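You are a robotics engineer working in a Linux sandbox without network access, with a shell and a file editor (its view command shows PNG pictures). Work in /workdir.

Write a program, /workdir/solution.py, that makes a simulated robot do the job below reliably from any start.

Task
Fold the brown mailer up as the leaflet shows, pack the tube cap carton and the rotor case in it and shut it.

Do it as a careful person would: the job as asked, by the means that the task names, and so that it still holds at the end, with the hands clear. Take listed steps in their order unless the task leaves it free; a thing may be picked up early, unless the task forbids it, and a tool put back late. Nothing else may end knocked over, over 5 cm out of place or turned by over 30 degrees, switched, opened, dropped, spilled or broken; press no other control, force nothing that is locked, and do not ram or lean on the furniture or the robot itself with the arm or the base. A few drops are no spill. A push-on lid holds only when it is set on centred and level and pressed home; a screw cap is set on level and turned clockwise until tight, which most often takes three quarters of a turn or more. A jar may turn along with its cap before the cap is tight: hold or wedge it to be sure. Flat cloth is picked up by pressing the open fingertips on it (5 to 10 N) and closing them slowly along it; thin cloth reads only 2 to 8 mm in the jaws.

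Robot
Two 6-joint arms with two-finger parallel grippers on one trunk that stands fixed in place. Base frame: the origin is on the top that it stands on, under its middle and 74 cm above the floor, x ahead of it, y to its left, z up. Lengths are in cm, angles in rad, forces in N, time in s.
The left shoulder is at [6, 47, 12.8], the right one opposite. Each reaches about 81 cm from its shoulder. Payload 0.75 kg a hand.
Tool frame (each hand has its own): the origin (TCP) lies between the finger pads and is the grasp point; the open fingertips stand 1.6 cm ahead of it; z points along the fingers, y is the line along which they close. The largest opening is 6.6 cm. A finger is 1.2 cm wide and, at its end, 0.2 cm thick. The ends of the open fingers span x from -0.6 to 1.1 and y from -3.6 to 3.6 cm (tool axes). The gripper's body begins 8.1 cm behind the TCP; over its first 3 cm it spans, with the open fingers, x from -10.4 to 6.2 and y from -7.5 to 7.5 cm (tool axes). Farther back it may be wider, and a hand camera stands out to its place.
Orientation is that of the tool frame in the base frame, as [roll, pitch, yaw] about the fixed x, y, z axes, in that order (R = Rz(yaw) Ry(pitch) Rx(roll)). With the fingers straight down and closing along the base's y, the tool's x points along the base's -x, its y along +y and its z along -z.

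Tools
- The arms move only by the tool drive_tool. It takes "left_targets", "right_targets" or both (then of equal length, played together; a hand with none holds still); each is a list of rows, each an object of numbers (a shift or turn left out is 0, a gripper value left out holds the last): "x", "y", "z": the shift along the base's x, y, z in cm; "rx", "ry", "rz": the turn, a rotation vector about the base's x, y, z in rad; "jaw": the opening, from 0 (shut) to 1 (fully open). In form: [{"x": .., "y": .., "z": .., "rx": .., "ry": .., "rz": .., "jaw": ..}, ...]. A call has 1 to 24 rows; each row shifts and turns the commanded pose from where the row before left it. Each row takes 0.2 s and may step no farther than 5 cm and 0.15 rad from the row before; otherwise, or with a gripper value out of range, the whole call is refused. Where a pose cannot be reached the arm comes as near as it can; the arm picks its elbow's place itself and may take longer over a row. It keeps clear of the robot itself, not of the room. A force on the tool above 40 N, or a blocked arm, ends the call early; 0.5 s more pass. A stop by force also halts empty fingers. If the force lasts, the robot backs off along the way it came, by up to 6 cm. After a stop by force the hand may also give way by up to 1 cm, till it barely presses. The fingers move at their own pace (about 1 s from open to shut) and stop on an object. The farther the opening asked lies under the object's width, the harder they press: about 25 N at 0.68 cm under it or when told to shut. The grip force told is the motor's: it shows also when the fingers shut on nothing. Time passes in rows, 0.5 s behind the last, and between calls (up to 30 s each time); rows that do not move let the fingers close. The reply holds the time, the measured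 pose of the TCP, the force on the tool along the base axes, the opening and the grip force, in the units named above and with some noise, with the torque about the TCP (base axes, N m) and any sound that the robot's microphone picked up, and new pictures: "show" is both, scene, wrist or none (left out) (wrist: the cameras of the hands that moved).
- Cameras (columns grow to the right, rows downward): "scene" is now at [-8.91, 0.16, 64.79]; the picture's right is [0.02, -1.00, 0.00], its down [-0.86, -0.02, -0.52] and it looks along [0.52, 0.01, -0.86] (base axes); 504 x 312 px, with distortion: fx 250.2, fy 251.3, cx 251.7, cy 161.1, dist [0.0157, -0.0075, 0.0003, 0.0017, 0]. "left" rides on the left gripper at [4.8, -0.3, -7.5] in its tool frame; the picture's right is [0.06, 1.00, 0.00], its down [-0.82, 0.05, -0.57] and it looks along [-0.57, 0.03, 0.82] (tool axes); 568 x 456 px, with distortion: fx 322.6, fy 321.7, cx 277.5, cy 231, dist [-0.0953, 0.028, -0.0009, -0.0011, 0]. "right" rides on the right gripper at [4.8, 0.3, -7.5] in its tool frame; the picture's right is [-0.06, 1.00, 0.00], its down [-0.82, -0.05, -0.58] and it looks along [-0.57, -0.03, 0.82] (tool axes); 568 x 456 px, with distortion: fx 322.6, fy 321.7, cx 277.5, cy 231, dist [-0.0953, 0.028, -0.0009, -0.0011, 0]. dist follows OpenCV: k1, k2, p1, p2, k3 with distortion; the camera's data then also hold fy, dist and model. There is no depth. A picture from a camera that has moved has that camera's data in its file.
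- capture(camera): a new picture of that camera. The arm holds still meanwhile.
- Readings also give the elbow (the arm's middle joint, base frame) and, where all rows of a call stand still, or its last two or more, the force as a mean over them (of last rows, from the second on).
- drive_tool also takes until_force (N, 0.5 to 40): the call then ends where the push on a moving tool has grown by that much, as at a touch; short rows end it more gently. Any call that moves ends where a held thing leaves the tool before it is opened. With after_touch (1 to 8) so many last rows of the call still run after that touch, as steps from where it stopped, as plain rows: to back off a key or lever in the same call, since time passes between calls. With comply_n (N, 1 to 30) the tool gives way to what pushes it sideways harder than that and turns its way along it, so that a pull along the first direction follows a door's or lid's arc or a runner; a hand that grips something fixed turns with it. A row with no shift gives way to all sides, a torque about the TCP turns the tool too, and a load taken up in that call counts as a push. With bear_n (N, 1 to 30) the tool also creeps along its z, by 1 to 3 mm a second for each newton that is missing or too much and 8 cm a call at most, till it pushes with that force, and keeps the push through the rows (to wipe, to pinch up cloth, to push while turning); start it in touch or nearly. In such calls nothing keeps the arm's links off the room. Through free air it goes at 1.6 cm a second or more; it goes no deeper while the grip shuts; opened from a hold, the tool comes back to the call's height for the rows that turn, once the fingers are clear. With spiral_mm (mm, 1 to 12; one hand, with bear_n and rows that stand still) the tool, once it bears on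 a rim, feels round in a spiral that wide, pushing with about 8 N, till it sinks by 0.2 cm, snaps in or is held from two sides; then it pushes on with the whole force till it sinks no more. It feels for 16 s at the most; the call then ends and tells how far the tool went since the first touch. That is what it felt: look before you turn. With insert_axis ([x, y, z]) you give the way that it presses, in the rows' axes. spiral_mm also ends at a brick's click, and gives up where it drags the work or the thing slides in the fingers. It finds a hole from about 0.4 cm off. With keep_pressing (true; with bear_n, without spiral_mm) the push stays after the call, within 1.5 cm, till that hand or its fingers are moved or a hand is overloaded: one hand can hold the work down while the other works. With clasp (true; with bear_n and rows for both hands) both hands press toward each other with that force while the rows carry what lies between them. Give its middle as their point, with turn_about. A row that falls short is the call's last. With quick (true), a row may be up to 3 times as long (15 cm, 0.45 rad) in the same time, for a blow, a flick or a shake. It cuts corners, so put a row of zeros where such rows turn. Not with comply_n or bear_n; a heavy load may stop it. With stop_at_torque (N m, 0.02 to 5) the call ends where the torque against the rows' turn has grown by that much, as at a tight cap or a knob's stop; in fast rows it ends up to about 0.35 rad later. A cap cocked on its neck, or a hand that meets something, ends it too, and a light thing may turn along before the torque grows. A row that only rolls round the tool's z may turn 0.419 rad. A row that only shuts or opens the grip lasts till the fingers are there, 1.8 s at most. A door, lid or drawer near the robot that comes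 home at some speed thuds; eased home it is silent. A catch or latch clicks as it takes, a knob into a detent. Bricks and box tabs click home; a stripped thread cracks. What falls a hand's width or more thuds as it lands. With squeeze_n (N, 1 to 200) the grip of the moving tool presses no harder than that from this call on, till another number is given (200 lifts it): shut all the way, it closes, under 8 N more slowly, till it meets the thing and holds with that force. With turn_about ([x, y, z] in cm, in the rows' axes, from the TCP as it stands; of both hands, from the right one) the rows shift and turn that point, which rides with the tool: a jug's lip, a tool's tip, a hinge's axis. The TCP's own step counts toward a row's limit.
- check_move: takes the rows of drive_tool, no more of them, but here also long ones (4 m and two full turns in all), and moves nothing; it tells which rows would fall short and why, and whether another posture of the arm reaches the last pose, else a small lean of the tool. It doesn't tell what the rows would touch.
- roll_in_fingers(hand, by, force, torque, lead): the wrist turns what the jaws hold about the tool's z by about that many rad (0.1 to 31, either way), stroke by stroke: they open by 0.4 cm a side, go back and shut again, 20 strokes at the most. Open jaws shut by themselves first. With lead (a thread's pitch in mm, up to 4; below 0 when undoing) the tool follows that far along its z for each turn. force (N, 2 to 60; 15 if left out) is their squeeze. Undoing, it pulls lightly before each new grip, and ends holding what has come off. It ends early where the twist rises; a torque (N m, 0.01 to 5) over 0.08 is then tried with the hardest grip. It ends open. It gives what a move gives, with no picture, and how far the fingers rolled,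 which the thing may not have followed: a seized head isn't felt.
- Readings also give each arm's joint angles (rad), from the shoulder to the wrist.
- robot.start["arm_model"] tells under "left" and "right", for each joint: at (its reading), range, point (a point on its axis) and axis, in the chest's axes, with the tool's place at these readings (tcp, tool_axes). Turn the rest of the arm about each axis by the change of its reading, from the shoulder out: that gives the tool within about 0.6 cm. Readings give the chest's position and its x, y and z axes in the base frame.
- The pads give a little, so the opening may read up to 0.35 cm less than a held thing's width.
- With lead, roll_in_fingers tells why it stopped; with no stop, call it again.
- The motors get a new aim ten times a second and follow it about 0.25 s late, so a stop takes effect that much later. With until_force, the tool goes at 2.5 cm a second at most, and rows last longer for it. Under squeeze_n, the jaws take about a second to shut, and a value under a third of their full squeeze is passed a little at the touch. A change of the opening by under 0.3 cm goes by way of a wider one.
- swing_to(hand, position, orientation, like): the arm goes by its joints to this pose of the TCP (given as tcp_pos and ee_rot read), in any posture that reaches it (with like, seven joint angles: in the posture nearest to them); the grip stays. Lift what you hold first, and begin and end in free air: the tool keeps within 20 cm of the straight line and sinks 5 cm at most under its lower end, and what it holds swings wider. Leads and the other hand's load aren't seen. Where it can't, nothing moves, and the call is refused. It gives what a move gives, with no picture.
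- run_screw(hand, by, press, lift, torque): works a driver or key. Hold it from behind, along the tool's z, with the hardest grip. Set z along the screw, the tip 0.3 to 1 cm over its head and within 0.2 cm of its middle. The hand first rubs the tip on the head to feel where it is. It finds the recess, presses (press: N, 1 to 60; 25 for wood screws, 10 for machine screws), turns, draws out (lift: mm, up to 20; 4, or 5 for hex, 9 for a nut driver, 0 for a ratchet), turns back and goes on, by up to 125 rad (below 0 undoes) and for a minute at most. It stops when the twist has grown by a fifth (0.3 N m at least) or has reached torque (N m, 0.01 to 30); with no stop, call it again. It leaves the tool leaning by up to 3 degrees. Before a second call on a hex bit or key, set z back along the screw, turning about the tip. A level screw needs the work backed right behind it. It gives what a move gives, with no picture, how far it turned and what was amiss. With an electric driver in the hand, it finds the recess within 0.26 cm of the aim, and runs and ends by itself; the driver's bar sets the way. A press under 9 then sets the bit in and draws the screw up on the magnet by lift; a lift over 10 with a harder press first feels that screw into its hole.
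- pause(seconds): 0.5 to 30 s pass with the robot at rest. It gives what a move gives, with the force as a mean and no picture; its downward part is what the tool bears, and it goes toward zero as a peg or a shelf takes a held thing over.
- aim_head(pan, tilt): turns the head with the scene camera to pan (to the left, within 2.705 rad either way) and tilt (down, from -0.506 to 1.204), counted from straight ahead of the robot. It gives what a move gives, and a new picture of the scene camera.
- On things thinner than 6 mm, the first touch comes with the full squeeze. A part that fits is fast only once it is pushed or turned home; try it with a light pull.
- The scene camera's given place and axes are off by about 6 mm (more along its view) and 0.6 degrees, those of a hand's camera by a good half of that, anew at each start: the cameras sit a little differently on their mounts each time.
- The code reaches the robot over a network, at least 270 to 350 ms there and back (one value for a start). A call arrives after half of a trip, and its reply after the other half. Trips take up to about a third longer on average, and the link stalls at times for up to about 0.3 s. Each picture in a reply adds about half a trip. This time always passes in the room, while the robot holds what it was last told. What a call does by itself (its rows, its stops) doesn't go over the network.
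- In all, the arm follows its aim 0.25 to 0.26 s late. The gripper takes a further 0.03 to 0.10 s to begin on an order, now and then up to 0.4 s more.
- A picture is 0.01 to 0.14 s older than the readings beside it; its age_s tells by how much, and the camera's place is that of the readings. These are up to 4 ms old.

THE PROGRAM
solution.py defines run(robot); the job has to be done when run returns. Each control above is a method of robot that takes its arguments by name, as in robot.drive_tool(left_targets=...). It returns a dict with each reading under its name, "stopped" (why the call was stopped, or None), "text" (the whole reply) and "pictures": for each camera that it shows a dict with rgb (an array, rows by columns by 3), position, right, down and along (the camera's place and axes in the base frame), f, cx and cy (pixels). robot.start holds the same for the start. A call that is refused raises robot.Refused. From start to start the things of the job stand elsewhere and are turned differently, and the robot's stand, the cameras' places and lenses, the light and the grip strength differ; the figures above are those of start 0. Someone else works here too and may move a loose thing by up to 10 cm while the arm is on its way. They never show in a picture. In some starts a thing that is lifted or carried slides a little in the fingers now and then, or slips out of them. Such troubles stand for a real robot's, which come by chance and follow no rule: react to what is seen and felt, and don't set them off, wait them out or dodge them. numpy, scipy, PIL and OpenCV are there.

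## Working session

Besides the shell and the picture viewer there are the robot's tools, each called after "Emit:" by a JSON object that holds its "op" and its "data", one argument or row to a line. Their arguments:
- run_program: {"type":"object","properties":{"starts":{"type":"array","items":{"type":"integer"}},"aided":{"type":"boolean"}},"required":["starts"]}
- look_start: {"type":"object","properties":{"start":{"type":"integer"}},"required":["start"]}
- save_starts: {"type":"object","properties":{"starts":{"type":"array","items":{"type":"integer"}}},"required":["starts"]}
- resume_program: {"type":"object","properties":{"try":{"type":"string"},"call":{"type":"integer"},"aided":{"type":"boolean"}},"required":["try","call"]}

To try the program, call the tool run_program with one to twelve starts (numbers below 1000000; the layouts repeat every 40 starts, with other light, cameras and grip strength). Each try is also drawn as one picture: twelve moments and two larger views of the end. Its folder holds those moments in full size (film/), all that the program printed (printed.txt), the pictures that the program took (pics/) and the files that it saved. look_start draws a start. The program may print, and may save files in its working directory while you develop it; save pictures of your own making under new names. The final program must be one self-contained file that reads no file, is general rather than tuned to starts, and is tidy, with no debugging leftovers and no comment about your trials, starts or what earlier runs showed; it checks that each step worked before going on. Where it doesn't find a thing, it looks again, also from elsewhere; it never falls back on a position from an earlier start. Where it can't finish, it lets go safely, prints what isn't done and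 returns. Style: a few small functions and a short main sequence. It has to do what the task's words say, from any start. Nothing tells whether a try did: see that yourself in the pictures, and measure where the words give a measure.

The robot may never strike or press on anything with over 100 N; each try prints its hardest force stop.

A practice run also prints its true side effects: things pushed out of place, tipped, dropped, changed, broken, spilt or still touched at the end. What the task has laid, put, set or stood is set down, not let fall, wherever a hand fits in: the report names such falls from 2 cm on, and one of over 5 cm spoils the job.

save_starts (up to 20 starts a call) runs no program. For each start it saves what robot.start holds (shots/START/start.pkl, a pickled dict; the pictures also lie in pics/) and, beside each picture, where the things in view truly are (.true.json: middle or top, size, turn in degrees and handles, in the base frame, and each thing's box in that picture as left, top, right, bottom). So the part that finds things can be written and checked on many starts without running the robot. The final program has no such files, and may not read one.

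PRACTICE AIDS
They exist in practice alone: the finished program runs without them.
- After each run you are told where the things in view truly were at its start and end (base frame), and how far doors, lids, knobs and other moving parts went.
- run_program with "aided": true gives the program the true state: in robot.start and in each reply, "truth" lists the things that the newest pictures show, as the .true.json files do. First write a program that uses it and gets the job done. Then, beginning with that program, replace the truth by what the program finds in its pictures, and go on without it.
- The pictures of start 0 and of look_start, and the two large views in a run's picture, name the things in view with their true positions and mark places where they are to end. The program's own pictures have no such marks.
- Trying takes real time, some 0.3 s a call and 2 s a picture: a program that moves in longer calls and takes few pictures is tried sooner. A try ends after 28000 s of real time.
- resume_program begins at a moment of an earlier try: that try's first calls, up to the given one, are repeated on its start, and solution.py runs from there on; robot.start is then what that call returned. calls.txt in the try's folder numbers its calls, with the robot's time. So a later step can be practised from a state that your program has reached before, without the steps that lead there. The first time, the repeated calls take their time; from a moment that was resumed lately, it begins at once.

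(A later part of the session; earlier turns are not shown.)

Emit:
{"op": "run_program", "data": {
  "starts": [19,3,14,8,23,33,37,36],
  "aided": true
}}

```text
start 19: the program ran to its end; ended at 1063 s after 367 calls; force stops 0; side effects: none; picture: runs/068_start19/film.png
truly, at the start (base frame, cm): brown mailer middle [13.2, 2.3, 0.2], turned 92.0 degrees; tube cap carton middle [18.2, 34.1, 0.9], turned -81.0 degrees; brown mailer inside top [12.8, 2.2, 0.3], turned 92.0 degrees; rotor case middle [7.0, -33.0, 0.9], turned 152.0 degrees; brown mailer left front ear middle [21.5, -7.7, 0.2], turned to -0.0 degrees (shut 90.0, open 0.0); brown mailer front wall middle [21.2, 2.6, 0.2], turned to 0.0 degrees (shut 90.0, open 0.0); brown mailer left outer wall middle [13.6, -9.0, 0.2], turned to -0.0 degrees (shut 90.0, open 0.0); brown mailer left wall top middle [13.7, -12.3, 0.2], turned to -0.0 degrees (shut 90.0, open 0.0); brown mailer left inner wall middle [13.8, -15.5, 0.2], turned to -0.0 degrees (shut 90.0, open 0.0); brown mailer right front ear middle [20.7, 12.8, 0.2], turned to -0.0 degrees (shut 90.0, open 0.0); brown mailer left back ear middle [5.6, -8.3, 0.2], turned to 0.0 degrees (shut 90.0, open 0.0); brown mailer right outer wall middle [12.7, 13.5, 0.2], turned to -0.0 degrees (shut 90.0, open 0.0); brown mailer back wall middle [5.0, 1.9, 0.2], turned to -0.0 degrees (shut 90.0, open 0.0); brown mailer right inner wall middle [12.5, 20.0, 0.2], turned to -0.0 degrees (shut 90.0, open 0.0); brown mailer right wall top middle [12.6, 16.8, 0.2], turned to -0.0 degrees (shut 90.0, open 0.0); brown mailer right back ear middle [4.8, 12.2, 0.2], turned to 0.0 degrees (shut 90.0, open 0.0)
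truly, at the end (base frame, cm): brown mailer left wall top middle [25.4, -8.3, 6.1], turned to 80.3 degrees (shut 90.0, open 0.0); brown mailer right wall top middle [25.7, 7.7, 6.0], turned to 94.9 degrees (shut 90.0, open 0.0); brown mailer left outer wall middle [25.4, -8.6, 3.1], turned to 89.6 degrees (shut 90.0, open 0.0); brown mailer right outer wall middle [25.7, 8.1, 3.1], turned to 89.5 degrees (shut 90.0, open 0.0); brown mailer left front ear middle [28.3, -8.3, 2.9], turned to 89.5 degrees (shut 90.0, open 0.0); brown mailer right front ear middle [28.6, 7.7, 2.9], turned to 89.4 degrees (shut 90.0, open 0.0); brown mailer left inner wall middle [25.4, -7.9, 3.3], turned to 98.9 degrees (shut 90.0, open 0.0); brown mailer left lid wing middle [24.7, -7.4, 3.7], turned to 90.4 degrees (shut 90.0, open 0.0); brown mailer right inner wall middle [25.7, 7.4, 3.1], turned to 84.4 degrees (shut 90.0, open 0.0); brown mailer right lid wing middle [25.0, 6.9, 3.7], turned to 91.8 degrees (shut 90.0, open 0.0); brown mailer lid middle [24.9, -0.3, 5.8], turned to 97.4 degrees (shut 90.0, open 0.0); brown mailer front wall middle [30.7, -0.4, 3.1], turned to 90.9 degrees (shut 90.0, open 0.0); brown mailer tuck flap middle [30.2, -0.4, 3.0], turned to 81.5 degrees (shut 90.0, open 0.0); brown mailer back wall middle [20.2, -0.2, 3.1], turned to 85.1 degrees (shut 90.0, open 0.0)
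truly, parts that move: brown mailer left front ear turns from 90 (shut) to 0 (open) degrees: -0 at the start, -1.1 to 147.5 on the way, 89.5 at the end; brown mailer front wall turns from 90 (shut) to 0 (open) degrees: 0 at the start, 0 to 124.1 on the way, 90.9 at the end; brown mailer left outer wall turns from 90 (shut) to 0 (open) degrees: -0 at the start, -0.2 to 90.4 on the way, 89.6 at the end; brown mailer left wall top turns from 90 (shut) to 0 (open) degrees: -0 at the start, -1.6 to 95.5 on the way, 80.3 at the end; brown mailer left inner wall turns from 90 (shut) to 0 (open) degrees: -0 at the start, -0 to 109.2 on the way, 98.9 at the end; brown mailer right front ear turns from 90 (shut) to 0 (open) degrees: -0 at the start, -1.5 to 146.4 on the way, 89.4 at the end; brown mailer left back ear turns from 90 (shut) to 0 (open) degrees: 0 at the start, -1.4 to 146.9 on the way, 89.4 at the end; brown mailer right outer wall turns from 90 (shut) to 0 (open) degrees: -0 at the start, -0.2 to 92 on the way, 89.5 at the end

start 3: the program ran to its end; ended at 679 s after 244 calls; force stops 0; side effects: none; picture: runs/068_start3/film.png
truly, at the start (base frame, cm): brown mailer middle [13.5, -1.0, 0.2], turned 103.0 degrees; tube cap carton middle [11.0, 30.9, 0.9], turned -15.0 degrees; brown mailer inside top [13.1, -1.0, 0.3], turned 103.0 degrees; rotor case middle [3.5, -23.1, 0.9], turned -10.0 degrees; brown mailer left front ear middle [23.5, -9.2, 0.2], turned to -0.0 degrees (shut 90.0, open 0.0); brown mailer front wall middle [21.4, 0.8, 0.2], turned to 0.0 degrees (shut 90.0, open 0.0); brown mailer left wall top middle [16.7, -15.2, 0.2], turned to -0.0 degrees (shut 90.0, open 0.0); brown mailer left outer wall middle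 [16.0, -12.0, 0.2], turned to -0.0 degrees (shut 90.0, open 0.0); brown mailer left inner wall middle [17.4, -18.3, 0.2], turned to -0.0 degrees (shut 90.0, open 0.0); brown mailer right front ear middle [19.0, 10.8, 0.2], turned to -0.0 degrees (shut 90.0, open 0.0); brown mailer left back ear middle [8.0, -12.7, 0.2], turned to 0.0 degrees (shut 90.0, open 0.0); brown mailer right outer wall middle [11.0, 10.1, 0.2], turned to -0.0 degrees (shut 90.0, open 0.0); brown mailer right wall top middle [10.3, 13.3, 0.2], turned to -0.0 degrees (shut 90.0, open 0.0); brown mailer right inner wall middle [9.6, 16.4, 0.2], turned to -0.0 degrees (shut 90.0, open 0.0); brown mailer back wall middle [5.6, -2.7, 0.2], turned to -0.0 degrees (shut 90.0, open 0.0); brown mailer left lid wing middle [-0.1, -13.6, 0.2], turned to 0.0 degrees (shut 90.0, open 0.0)
truly, at the end (base frame, cm): brown mailer middle [33.9, 0.7, 0.2], turned 91.0 degrees; tube cap carton middle [11.0, 30.9, 0.9], turned -15.0 degrees; brown mailer inside top [33.5, 0.7, 0.3], turned 91.0 degrees; rotor case middle [3.5, -23.1, 0.9], turned -10.0 degrees; brown mailer right inner wall middle [33.5, 18.3, 1.1], turned to 17.9 degrees (shut 90.0, open 0.0); brown mailer left inner wall middle [34.3, -17.0, 1.1], turned to 18.1 degrees (shut 90.0, open 0.0); brown mailer right wall top middle [33.5, 15.3, 0.2], turned to 0.7 degrees (shut 90.0, open 0.0); brown mailer left wall top middle [34.2, -13.9, 0.2], turned to 0.6 degrees (shut 90.0, open 0.0); brown mailer right outer wall middle [33.6, 12.0, 0.2], turned to 0.0 degrees (shut 90.0, open 0.0); brown mailer left outer wall middle [34.1, -10.6, 0.2], turned to 0.0 degrees (shut 90.0, open 0.0); brown mailer right front ear middle [39.9, 11.1, 2.7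], turned to 0.1 degrees (shut 90.0, open 0.0); brown mailer right back ear middle [25.7, 10.7, 0.2], turned to 0.2 degrees (shut 90.0, open 0.0); brown mailer left back ear middle [26.1, -9.7, 0.2], turned to 0.2 degrees (shut 90.0, open 0.0); brown mailer left front ear middle [40.3, -9.4, 2.7], turned to 0.1 degrees (shut 90.0, open 0.0); brown mailer left lid wing middle [18.0, -9.0, 0.2], turned to 0.1 degrees (shut 90.0, open 0.0); brown mailer right lid wing middle [17.6, 9.7, 0.2], turned to 0.1 degrees (shut 90.0, open 0.0)
truly, parts that move: brown mailer left front ear turns from 90 (shut) to 0 (open) degrees: -0 at the start, -0 to 0.2 on the way, 0.1 at the end; brown mailer front wall turns from 90 (shut) to 0 (open) degrees: 0 at the start, 0 to 121.9 on the way, 67.2 at the end; brown mailer left wall top turns from 90 (shut) to 0 (open) degrees: -0 at the start, -0.6 to 1.3 on the way, 0.6 at the end; brown mailer left outer wall turns from 90 (shut) to 0 (open) degrees: -0 at the start, -0.2 to 0.6 on the way, 0 at the end; brown mailer left inner wall turns from 90 (shut) to 0 (open) degrees: -0 at the start, -0 to 45.3 on the way, 18.1 at the end; brown mailer right front ear turns from 90 (shut) to 0 (open) degrees: -0 at the start, -0 to 0.2 on the way, 0.1 at the end; brown mailer left back ear turns from 90 (shut) to 0 (open) degrees: 0 at the start, 0 to 0.3 on the way, 0.2 at the end; brown mailer right outer wall turns from 90 (shut) to 0 (open) degrees: -0 at the start, -0.2 to 0.2 on the way, 0 at the end

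start 14: the program ran to its end; ended at 513 s after 182 calls; force stops 0; side effects: none; picture: runs/068_start14/film.png
truly, at the start (base frame, cm): brown mailer middle [23.1, 2.1, 0.2], turned 123.0 degrees; tube cap carton middle [24.4, 36.1, 0.9], turned 9.0 degrees; brown mailer inside top [22.7, 1.9, 0.3], turned 123.0 degrees; rotor case middle [5.0, -33.6, 0.9], turned 49.0 degrees; brown mailer left inner wall middle [32.7, -12.9, 0.2], turned to -0.0 degrees (shut 90.0, open 0.0); brown mailer left wall top middle [31.0, -10.2, 0.2], turned to -0.0 degrees (shut 90.0, open 0.0); brown mailer left outer wall middle [29.2, -7.4, 0.2], turned to -0.0 degrees (shut 90.0, open 0.0); brown mailer left front ear middle [35.3, -2.2, 0.2], turned to -0.0 degrees (shut 90.0, open 0.0); brown mailer left back ear middle [21.9, -10.8, 0.2], turned to 0.0 degrees (shut 90.0, open 0.0); brown mailer front wall middle [29.8, 6.5, 0.2], turned to 0.0 degrees (shut 90.0, open 0.0); brown mailer right front ear middle [24.2, 15.0, 0.2], turned to -0.0 degrees (shut 90.0, open 0.0); brown mailer left lid wing middle [14.6, -14.5, 0.2], turned to 0.0 degrees (shut 90.0, open 0.0); brown mailer back wall middle [16.2, -2.3, 0.2], turned to -0.0 degrees (shut 90.0, open 0.0); brown mailer right outer wall middle [16.9, 11.6, 0.2], turned to -0.0 degrees (shut 90.0, open 0.0); brown mailer right wall top middle [15.2, 14.3, 0.2], turned to -0.0 degrees (shut 90.0, open 0.0); brown mailer lid middle [9.6, -6.6, 0.2], turned to -0.0 degrees (shut 90.0, open 0.0)
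truly, at the end (base frame, cm): brown mailer middle [32.2, 0.8, 0.2], turned 90.0 degrees; tube cap carton middle [24.4, 36.1, 0.9], turned 9.0 degrees; brown mailer inside top [31.8, 0.8, 0.3], turned 90.0 degrees; rotor case middle [5.0, -33.6, 0.9], turned 49.0 degrees; brown mailer right inner wall middle [32.1, 18.4, 1.1], turned to 18.8 degrees (shut 90.0, open 0.0); brown mailer left inner wall middle [32.4, -16.9, 1.1], turned to 17.5 degrees (shut 90.0, open 0.0); brown mailer right wall top middle [32.1, 15.3, 0.2], turned to 0.8 degrees (shut 90.0, open 0.0); brown mailer left wall top middle [32.4, -13.8, 0.2], turned to 0.7 degrees (shut 90.0, open 0.0); brown mailer right outer wall middle [32.1, 12.1, 0.2], turned to -0.0 degrees (shut 90.0, open 0.0); brown mailer right front ear middle [38.3, 11.1, 2.8], turned to -0.5 degrees (shut 90.0, open 0.0); brown mailer right back ear middle [24.2, 10.9, 0.2], turned to 0.1 degrees (shut 90.0, open 0.0); brown mailer left outer wall middle [32.3, -10.5, 0.2], turned to -0.0 degrees (shut 90.0, open 0.0); brown mailer left front ear middle [38.5, -9.4, 2.8], turned to -0.6 degrees (shut 90.0, open 0.0); brown mailer left back ear middle [24.4, -9.6, 0.2], turned to 0.2 degrees (shut 90.0, open 0.0); brown mailer right lid wing middle [16.1, 10.0, 0.2], turned to 0.1 degrees (shut 90.0, open 0.0); brown mailer left lid wing middle [16.2, -8.7, 0.2], turned to 0.2 degrees (shut 90.0, open 0.0)
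truly, parts that move: brown mailer left inner wall turns from 90 (shut) to 0 (open) degrees: -0 at the start, -0 to 44.8 on the way, 17.5 at the end; brown mailer left wall top turns from 90 (shut) to 0 (open) degrees: -0 at the start, -0.6 to 0.8 on the way, 0.7 at the end; brown mailer left outer wall turns from 90 (shut) to 0 (open) degrees: -0 at the start, -0.2 to 0.3 on the way, -0 at the end; brown mailer left front ear turns from 90 (shut) to 0 (open) degrees: -0 at the start, -0.6 to 0.1 on the way, -0.6 at the end; brown mailer left back ear turns from 90 (shut) to 0 (open) degrees: 0 at the start, 0 to 0.2 on the way, 0.2 at the end; brown mailer front wall turns from 90 (shut) to 0 (open) degrees: 0 at the start, 0 to 124.6 on the way, 68.7 at the end; brown mailer right front ear turns from 90 (shut) to 0 (open) degrees: -0 at the start, -0.6 to 0.3 on the way, -0.5 at the end; brown mailer left lid wing turns from 90 (shut) to 0 (open) degrees: 0 at the start, 0 to 0.3 on the way, 0.2 at the end

start 8: the program ran to its end; ended at 674 s after 249 calls; force stops 0; side effects: none; picture: runs/068_start8/film.png
truly, at the start (base frame, cm): brown mailer middle [15.4, 2.5, 0.2], turned 126.0 degrees; tube cap carton middle [13.7, 34.7, 0.9], turned -112.0 degrees; brown mailer inside top [15.1, 2.3, 0.3], turned 126.0 degrees; rotor case middle [14.6, -25.7, 0.9], turned -44.0 degrees; brown mailer left front ear middle [27.9, -1.1, 0.2], turned to -0.0 degrees (shut 90.0, open 0.0); brown mailer left inner wall middle [25.8, -11.9, 0.2], turned to -0.0 degrees (shut 90.0, open 0.0); brown mailer left wall top middle [23.9, -9.3, 0.2], turned to -0.0 degrees (shut 90.0, open 0.0); brown mailer left outer wall middle [22.0, -6.6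, 0.2], turned to -0.0 degrees (shut 90.0, open 0.0); brown mailer front wall middle [22.0, 7.2, 0.2], turned to 0.0 degrees (shut 90.0, open 0.0); brown mailer left back ear middle [15.0, -10.4, 0.2], turned to 0.0 degrees (shut 90.0, open 0.0); brown mailer back wall middle [8.8, -2.2, 0.2], turned to -0.0 degrees (shut 90.0, open 0.0); brown mailer right front ear middle [15.9, 15.5, 0.2], turned to -0.0 degrees (shut 90.0, open 0.0); brown mailer left lid wing middle [7.8, -14.4, 0.2], turned to 0.0 degrees (shut 90.0, open 0.0); brown mailer right outer wall middle [8.8, 11.7, 0.2], turned to -0.0 degrees (shut 90.0, open 0.0); brown mailer lid middle [2.4, -6.8, 0.2], turned to -0.0 degrees (shut 90.0, open 0.0); brown mailer right wall top middle [6.9, 14.4, 0.2], turned to -0.0 degrees (shut 90.0, open 0.0)
truly, at the end (base frame, cm): brown mailer middle [32.7, 0.4, 0.2], turned 92.0 degrees; tube cap carton middle [13.7, 34.7, 0.9], turned -112.0 degrees; brown mailer inside top [32.3, 0.4, 0.3], turned 92.0 degrees; rotor case middle [11.1, -26.0, 0.9], turned 1.0 degrees; brown mailer right inner wall middle [32.2, 18.0, 1.1], turned to 18.1 degrees (shut 90.0, open 0.0); brown mailer left inner wall middle [33.2, -17.2, 1.1], turned to 17.6 degrees (shut 90.0, open 0.0); brown mailer left wall top middle [33.1, -14.2, 0.2], turned to 0.6 degrees (shut 90.0, open 0.0); brown mailer right wall top middle [32.3, 15.0, 0.2], turned to 0.7 degrees (shut 90.0, open 0.0); brown mailer left outer wall middle [33.0, -10.9, 0.2], turned to -0.0 degrees (shut 90.0, open 0.0); brown mailer right outer wall middle [32.3, 11.7, 0.2], turned to 0.0 degrees (shut 90.0, open 0.0); brown mailer right front ear middle [38.6, 10.8, 2.7], turned to -0.3 degrees (shut 90.0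, open 0.0); brown mailer left front ear middle [39.2, -9.6, 2.7], turned to -0.3 degrees (shut 90.0, open 0.0); brown mailer left back ear middle [25.0, -10.0, 0.2], turned to 0.2 degrees (shut 90.0, open 0.0); brown mailer right back ear middle [24.4, 10.4, 0.2], turned to 0.2 degrees (shut 90.0, open 0.0); brown mailer left lid wing middle [16.9, -9.4, 0.2], turned to 0.1 degrees (shut 90.0, open 0.0); brown mailer right lid wing middle [16.3, 9.3, 0.2], turned to 0.1 degrees (shut 90.0, open 0.0)
truly, parts that move: brown mailer left front ear turns from 90 (shut) to 0 (open) degrees: -0 at the start, -0.3 to 0.1 on the way, -0.3 at the end; brown mailer left inner wall turns from 90 (shut) to 0 (open) degrees: -0 at the start, -0 to 44.8 on the way, 17.6 at the end; brown mailer left wall top turns from 90 (shut) to 0 (open) degrees: -0 at the start, -0.5 to 1 on the way, 0.6 at the end; brown mailer left outer wall turns from 90 (shut) to 0 (open) degrees: -0 at the start, -0.2 to 0.2 on the way, -0 at the end; brown mailer front wall turns from 90 (shut) to 0 (open) degrees: 0 at the start, 0 to 124 on the way, 67.7 at the end; brown mailer left back ear turns from 90 (shut) to 0 (open) degrees: 0 at the start, 0 to 0.3 on the way, 0.2 at the end; brown mailer back wall turns from 90 (shut) to 0 (open) degrees: -0 at the start, -0.1 to 1.1 on the way, 0 at the end; brown mailer right front ear turns from 90 (shut) to 0 (open) degrees: -0 at the start, -0.3 to 0.3 on the way, -0.3 at the end

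start 23: the program ran to its end; ended at 487 s after 141 calls; force stops 0; side effects: none; picture: runs/068_start23/film.png
truly, at the start (base frame, cm): brown mailer middle [14.8, -7.1, 0.2], turned -86.0 degrees; tube cap carton middle [22.7, -36.1, 0.9], turned -113.0 degrees; brown mailer inside top [15.2, -7.1, 0.3], turned -86.0 degrees; rotor case middle [12.6, 24.0, 0.9], turned -139.0 degrees; brown mailer right lid wing middle [31.4, -15.3, 0.2], turned to 0.0 degrees (shut 90.0, open 0.0); brown mailer right back ear middle [23.4, -16.7, 0.2], turned to 0.0 degrees (shut 90.0, open 0.0); brown mailer right inner wall middle [16.0, -24.8, 0.2], turned to -0.0 degrees (shut 90.0, open 0.0); brown mailer right wall top middle [15.8, -21.6, 0.2], turned to -0.0 degrees (shut 90.0, open 0.0); brown mailer right outer wall middle [15.6, -18.4, 0.2], turned to -0.0 degrees (shut 90.0, open 0.0); mailer leaflet middle [50.9, -8.8, 13.3], turned -92.0 degrees; brown mailer lid middle [30.8, -5.9, 0.2], turned to -0.0 degrees (shut 90.0, open 0.0); brown mailer back wall middle [22.8, -6.5, 0.2], turned to -0.0 degrees (shut 90.0, open 0.0); brown mailer tuck flap middle [38.3, -5.4, 0.2], turned to -0.0 degrees (shut 90.0, open 0.0); brown mailer right front ear middle [7.6, -17.9, 0.2], turned to -0.0 degrees (shut 90.0, open 0.0); brown mailer front wall middle [6.7, -7.7, 0.2], turned to 0.0 degrees (shut 90.0, open 0.0); brown mailer left lid wing middle [30.1, 3.4, 0.2], turned to 0.0 degrees (shut 90.0, open 0.0)
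truly, at the end (base frame, cm): brown mailer middle [23.6, -0.3, 0.2], turned 87.0 degrees; tube cap carton middle [22.7, -36.1, 0.9], turned -113.0 degrees; brown mailer inside top [23.2, -0.3, 0.3], turned 87.0 degrees; rotor case middle [22.7, 33.6, 0.9], turned -180.0 degrees; brown mailer right inner wall middle [24.6, 17.3, 1.1], turned to 18.9 degrees (shut 90.0, open 0.0); brown mailer left inner wall middle [22.6, -18.0, 1.1], turned to 18.2 degrees (shut 90.0, open 0.0); brown mailer left wall top middle [22.8, -14.9, 0.2], turned to -0.4 degrees (shut 90.0, open 0.0); brown mailer right wall top middle [24.4, 14.2, 0.2], turned to -0.2 degrees (shut 90.0, open 0.0); brown mailer left front ear middle [30.9, -11.0, 0.3], turned to 0.2 degrees (shut 90.0, open 0.0); brown mailer left outer wall middle [22.9, -11.6, 0.2], turned to 0.3 degrees (shut 90.0, open 0.0); brown mailer right outer wall middle [24.2, 10.9, 0.2], turned to 0.2 degrees (shut 90.0, open 0.0); brown mailer right front ear middle [32.1, 9.4, 0.3], turned to 0.8 degrees (shut 90.0, open 0.0); brown mailer right back ear middle [16.2, 10.3, 0.2], turned to 0.2 degrees (shut 90.0, open 0.0); brown mailer left back ear middle [15.1, -10.1, 0.2], turned to 0.3 degrees (shut 90.0, open 0.0); mailer leaflet middle [50.9, -8.8, 13.3], turned -92.0 degrees; brown mailer front wall middle [31.6, -0.8, 0.3], turned to 2.8 degrees (shut 90.0, open 0.0)
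truly, parts that move: brown mailer right lid wing turns from 90 (shut) to 0 (open) degrees: 0 at the start, 0 to 0.3 on the way, 0.2 at the end; brown mailer right back ear turns from 90 (shut) to 0 (open) degrees: 0 at the start, 0 to 0.6 on the way, 0.2 at the end; brown mailer right inner wall turns from 90 (shut) to 0 (open) degrees: -0 at the start, -0 to 45.6 on the way, 18.9 at the end; brown mailer right wall top turns from 90 (shut) to 0 (open) degrees: -0 at the start, -0.5 to 1.1 on the way, -0.2 at the end; brown mailer right outer wall turns from 90 (shut) to 0 (open) degrees: -0 at the start, -0.2 to 0.2 on the way, 0.2 at the end; brown mailer lid turns from 90 (shut) to 0 (open) degrees: -0 at the start, -0 to 0.1 on the way, 0 at the end; brown mailer back wall turns from 90 (shut) to 0 (open) degrees: -0 at the start, -0.1 to 0.1 on the way, -0.1 at the end; brown mailer tuck flap turns from 90 (shut) to 0 (open) degrees: -0 at the start, -0 to -0 on the way, 0 at the end

start 33: the program ran to its end; ended at 1129 s after 363 calls; force stops 1, the hardest at 40 N; side effects: mailer front is still touched; picture: runs/068_start33/film.png
truly, at the start (base frame, cm): brown mailer middle [17.8, 8.0, 0.2], turned 74.0 degrees; tube cap carton middle [8.4, 31.9, 0.9], turned 166.0 degrees; brown mailer inside top [17.4, 8.2, 0.3], turned 74.0 degrees; rotor case middle [18.4, -26.0, 0.9], turned 176.0 degrees; brown mailer left front ear middle [22.6, -4.0, 0.2], turned to -0.0 degrees (shut 90.0, open 0.0); brown mailer front wall middle [25.5, 5.8, 0.2], turned to 0.0 degrees (shut 90.0, open 0.0); brown mailer left outer wall middle [14.7, -2.8, 0.2], turned to -0.0 degrees (shut 90.0, open 0.0); brown mailer left wall top middle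 [13.8, -6.0, 0.2], turned to -0.0 degrees (shut 90.0, open 0.0); brown mailer left inner wall middle [12.9, -9.1, 0.2], turned to -0.0 degrees (shut 90.0, open 0.0); brown mailer right front ear middle [28.2, 15.7, 0.2], turned to -0.0 degrees (shut 90.0, open 0.0); brown mailer left back ear middle [7.3, 0.4, 0.2], turned to 0.0 degrees (shut 90.0, open 0.0); brown mailer back wall middle [10.0, 10.3, 0.2], turned to -0.0 degrees (shut 90.0, open 0.0); brown mailer right outer wall middle [20.9, 18.9, 0.2], turned to -0.0 degrees (shut 90.0, open 0.0); brown mailer right inner wall middle [22.6, 25.1, 0.2], turned to -0.0 degrees (shut 90.0, open 0.0); brown mailer right wall top middle [21.8, 22.1, 0.2], turned to -0.0 degrees (shut 90.0, open 0.0); brown mailer right back ear middle [12.9, 20.1, 0.2], turned to 0.0 degrees (shut 90.0, open 0.0)
truly, at the end (base frame, cm): brown mailer middle [26.6, 0.6, 0.2], turned 89.0 degrees; tube cap carton middle [8.4, 31.9, 0.9], turned 166.0 degrees; brown mailer inside top [26.2, 0.7, 0.3], turned 89.0 degrees; rotor case middle [18.6, -29.1, 0.9], turned -180.0 degrees; brown mailer front wall middle [31.8, 0.6, 3.1], turned to 88.7 degrees (shut 90.0, open 0.0); brown mailer left wall top middle [26.5, -7.4, 6.1], turned to 90.3 degrees (shut 90.0, open 0.0); brown mailer left inner wall middle [26.5, -7.0, 3.2], turned to 89.0 degrees (shut 90.0, open 0.0); brown mailer left outer wall middle [26.5, -7.7, 3.1], turned to 89.5 degrees (shut 90.0, open 0.0); brown mailer back wall middle [21.1, 0.7, 3.1], turned to 83.8 degrees (shut 90.0, open 0.0); brown mailer right front ear middle [29.6, 8.6, 3.0], turned to 89.4 degrees (shut 90.0, open 0.0); brown mailer right inner wall middle [26.7, 8.3, 3.2], turned to 89.7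 degrees (shut 90.0, open 0.0); brown mailer right wall top middle [26.7, 8.7, 6.1], turned to 89.6 degrees (shut 90.0, open 0.0); brown mailer right lid wing middle [18.4, 10.0, 10.4], turned to 12.0 degrees (shut 90.0, open 0.0); brown mailer right outer wall middle [26.7, 9.0, 3.1], turned to 89.5 degrees (shut 90.0, open 0.0); brown mailer right back ear middle [23.5, 8.7, 3.2], turned to 89.4 degrees (shut 90.0, open 0.0); brown mailer lid middle [18.0, 0.7, 10.2], turned to -27.9 degrees (shut 90.0, open 0.0)
truly, parts that move: brown mailer left front ear turns from 90 (shut) to 0 (open) degrees: -0 at the start, -0.8 to 147.8 on the way, 89.4 at the end; brown mailer front wall turns from 90 (shut) to 0 (open) degrees: 0 at the start, 0 to 124.2 on the way, 88.7 at the end; brown mailer left outer wall turns from 90 (shut) to 0 (open) degrees: -0 at the start, -0.2 to 91.3 on the way, 89.5 at the end; brown mailer left wall top turns from 90 (shut) to 0 (open) degrees: -0 at the start, -0.7 to 101.1 on the way, 90.3 at the end; brown mailer left inner wall turns from 90 (shut) to 0 (open) degrees: -0 at the start, -0 to 109.6 on the way, 89 at the end; brown mailer right front ear turns from 90 (shut) to 0 (open) degrees: -0 at the start, -0.4 to 145.1 on the way, 89.4 at the end; brown mailer left back ear turns from 90 (shut) to 0 (open) degrees: 0 at the start, -1.2 to 144.8 on the way, 89.4 at the end; brown mailer back wall turns from 90 (shut) to 0 (open) degrees: -0 at the start, -0.1 to 139.8 on the way, 83.8 at the end

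start 37: the program ran to its end; ended at 1221 s after 456 calls; force stops 1, the hardest at 40 N; side effects: none; picture: runs/068_start37/film.png
truly, at the start (base frame, cm): brown mailer middle [22.7, 2.4, 0.2], turned 95.0 degrees; tube cap carton middle [18.8, 30.3, 0.9], turned 23.0 degrees; brown mailer inside top [22.3, 2.3, 0.3], turned 95.0 degrees; rotor case middle [18.2, -29.6, 0.9], turned 30.0 degrees; brown mailer left wall top middle [24.0, -12.2, 0.2], turned to -0.0 degrees (shut 90.0, open 0.0); brown mailer left outer wall middle [23.7, -8.9, 0.2], turned to -0.0 degrees (shut 90.0, open 0.0); brown mailer left inner wall middle [24.3, -15.3, 0.2], turned to -0.0 degrees (shut 90.0, open 0.0); brown mailer left front ear middle [31.6, -7.1, 0.2], turned to -0.0 degrees (shut 90.0, open 0.0); brown mailer left back ear middle [15.7, -8.6, 0.2], turned to 0.0 degrees (shut 90.0, open 0.0); brown mailer front wall middle [30.7, 3.1, 0.2], turned to 0.0 degrees (shut 90.0, open 0.0); brown mailer right front ear middle [29.7, 13.3, 0.2], turned to -0.0 degrees (shut 90.0, open 0.0); brown mailer back wall middle [14.6, 1.6, 0.2], turned to -0.0 degrees (shut 90.0, open 0.0); brown mailer right outer wall middle [21.7, 13.6, 0.2], turned to -0.0 degrees (shut 90.0, open 0.0); brown mailer right wall top middle [21.4, 16.9, 0.2], turned to -0.0 degrees (shut 90.0, open 0.0); brown mailer right inner wall middle [21.1, 20.1, 0.2], turned to -0.0 degrees (shut 90.0, open 0.0); brown mailer left lid wing middle [7.6, -8.4, 0.2], turned to 0.0 degrees (shut 90.0, open 0.0)
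truly, at the end (base frame, cm): brown mailer left wall top middle [25.7, -8.3, 6.1], turned to 81.7 degrees (shut 90.0, open 0.0); brown mailer right wall top middle [24.9, 7.7, 6.1], turned to 82.3 degrees (shut 90.0, open 0.0); brown mailer left outer wall middle [25.7, -8.6, 3.1], turned to 89.6 degrees (shut 90.0, open 0.0); brown mailer left lid wing middle [25.5, -7.4, 3.9], turned to 91.9 degrees (shut 90.0, open 0.0); brown mailer left inner wall middle [25.7, -7.9, 3.3], turned to 97.6 degrees (shut 90.0, open 0.0); brown mailer right outer wall middle [24.9, 8.1, 3.1], turned to 89.6 degrees (shut 90.0, open 0.0); brown mailer right lid wing middle [24.8, 6.9, 3.8], turned to 91.5 degrees (shut 90.0, open 0.0); brown mailer right inner wall middle [24.9, 7.4, 3.3], turned to 96.9 degrees (shut 90.0, open 0.0); brown mailer lid middle [25.1, -0.3, 6.0], turned to 90.9 degrees (shut 90.0, open 0.0); brown mailer tuck flap middle [30.1, 0.0, 3.3], turned to 88.6 degrees (shut 90.0, open 0.0); brown mailer front wall middle [30.4, 0.0, 3.1], turned to 90.5 degrees (shut 90.0, open 0.0); brown mailer back wall middle [20.1, -0.5, 3.1], turned to 89.7 degrees (shut 90.0, open 0.0)
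truly, parts that move: brown mailer left wall top turns from 90 (shut) to 0 (open) degrees: -0 at the start, -2.2 to 96.6 on the way, 81.7 at the end; brown mailer left outer wall turns from 90 (shut) to 0 (open) degrees: -0 at the start, -0.3 to 94.7 on the way, 89.6 at the end; brown mailer left inner wall turns from 90 (shut) to 0 (open) degrees: -0 at the start, -0 to 110.4 on the way, 97.6 at the end; brown mailer left front ear turns from 90 (shut) to 0 (open) degrees: -0 at the start, -1.6 to 147.1 on the way, 89.5 at the end; brown mailer left back ear turns from 90 (shut) to 0 (open) degrees: 0 at the start, -1.1 to 146.1 on the way, 89.4 at the end; brown mailer front wall turns from 90 (shut) to 0 (open) degrees: 0 at the start, 0 to 124.4 on the way, 90.5 at the end; brown mailer right front ear turns from 90 (shut) to 0 (open) degrees: -0 at the start, -0.6 to 146.3 on the way, 90 at the end; brown mailer back wall turns from 90 (shut) to 0 (open) degrees: -0 at the start, -0.1 to 137.3 on the way, 89.7 at the end

start 36: the program ran to its end; ended at 423 s after 139 calls; force stops 0; side effects: none; picture: runs/068_start36/film.png
truly, at the start (base frame, cm): brown mailer middle [16.3, -9.4, 0.2], turned 105.0 degrees; tube cap carton middle [0.0, 23.3, 0.9], turned -102.0 degrees; brown mailer inside top [15.9, -9.5, 0.3], turned 105.0 degrees; rotor case middle [7.6, -31.3, 0.9], turned 63.0 degrees; brown mailer left inner wall middle [21.0, -26.6, 0.2], turned to -0.0 degrees (shut 90.0, open 0.0); brown mailer left wall top middle [20.2, -23.5, 0.2], turned to -0.0 degrees (shut 90.0, open 0.0); brown mailer left front ear middle [26.7, -17.2, 0.2], turned to -0.0 degrees (shut 90.0, open 0.0); brown mailer left outer wall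 middle [19.3, -20.3, 0.2], turned to -0.0 degrees (shut 90.0, open 0.0); brown mailer left back ear middle [11.3, -21.4, 0.2], turned to 0.0 degrees (shut 90.0, open 0.0); brown mailer front wall middle [24.1, -7.3, 0.2], turned to 0.0 degrees (shut 90.0, open 0.0); brown mailer left lid wing middle [3.3, -22.7, 0.2], turned to 0.0 degrees (shut 90.0, open 0.0); brown mailer back wall middle [8.5, -11.5, 0.2], turned to -0.0 degrees (shut 90.0, open 0.0)
truly, at the end (base frame, cm): brown mailer middle [25.0, -0.7, 0.2], turned 104.0 degrees; tube cap carton middle [0.0, 23.3, 0.9], turned -102.0 degrees; brown mailer inside top [24.6, -0.8, 0.3], turned 104.0 degrees; rotor case middle [7.6, -31.3, 0.9], turned 63.0 degrees; brown mailer right inner wall middle [20.8, 16.3, 1.4], turned to 15.5 degrees (shut 90.0, open 0.0); brown mailer right wall top middle [21.5, 13.4, 0.2], turned to 8.2 degrees (shut 90.0, open 0.0); brown mailer right back ear middle [16.0, 7.6, 2.5], turned to -1.4 degrees (shut 90.0, open 0.0); brown mailer right lid wing middle [12.2, 5.5, 9.5], turned to 25.2 degrees (shut 90.0, open 0.0); brown mailer right outer wall middle [22.3, 10.2, 0.2], turned to -0.1 degrees (shut 90.0, open 0.0); brown mailer right front ear middle [28.6, 10.7, 2.7], turned to -0.5 degrees (shut 90.0, open 0.0); brown mailer left lid wing middle [16.0, -12.6, 8.9], turned to 0.1 degrees (shut 90.0, open 0.0); brown mailer left inner wall middle [29.2, -17.9, 1.0], turned to 16.9 degrees (shut 90.0, open 0.0); brown mailer left wall top middle [28.5, -14.9, 0.2], turned to 0.3 degrees (shut 90.0, open 0.0); brown mailer left back ear middle [20.9, -12.3, 2.5], turned to -1.0 degrees (shut 90.0, open 0.0); brown mailer left front ear middle [33.5, -9.2, 2.7], turned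 to -0.5 degrees (shut 90.0, open 0.0); brown mailer left outer wall middle [27.7, -11.7, 0.2], turned to 0.0 degrees (shut 90.0, open 0.0)
truly, parts that move: brown mailer left inner wall turns from 90 (shut) to 0 (open) degrees: -0 at the start, -0 to 44.9 on the way, 16.9 at the end; brown mailer left wall top turns from 90 (shut) to 0 (open) degrees: -0 at the start, -0.5 to 0.7 on the way, 0.3 at the end; brown mailer left front ear turns from 90 (shut) to 0 (open) degrees: -0 at the start, -0.6 to 0.2 on the way, -0.5 at the end; brown mailer left outer wall turns from 90 (shut) to 0 (open) degrees: -0 at the start, -0.2 to 0.3 on the way, 0 at the end; brown mailer left back ear turns from 90 (shut) to 0 (open) degrees: 0 at the start, -1.2 to 0.3 on the way, -1 at the end; brown mailer front wall turns from 90 (shut) to 0 (open) degrees: 0 at the start, 0 to 124 on the way, 67.1 at the end; brown mailer left lid wing turns from 90 (shut) to 0 (open) degrees: 0 at the start, 0 to 0.2 on the way, 0.1 at the end; brown mailer back wall turns from 90 (shut) to 0 (open) degrees: -0 at the start, -0.1 to 124.3 on the way, 56.8 at the end
```

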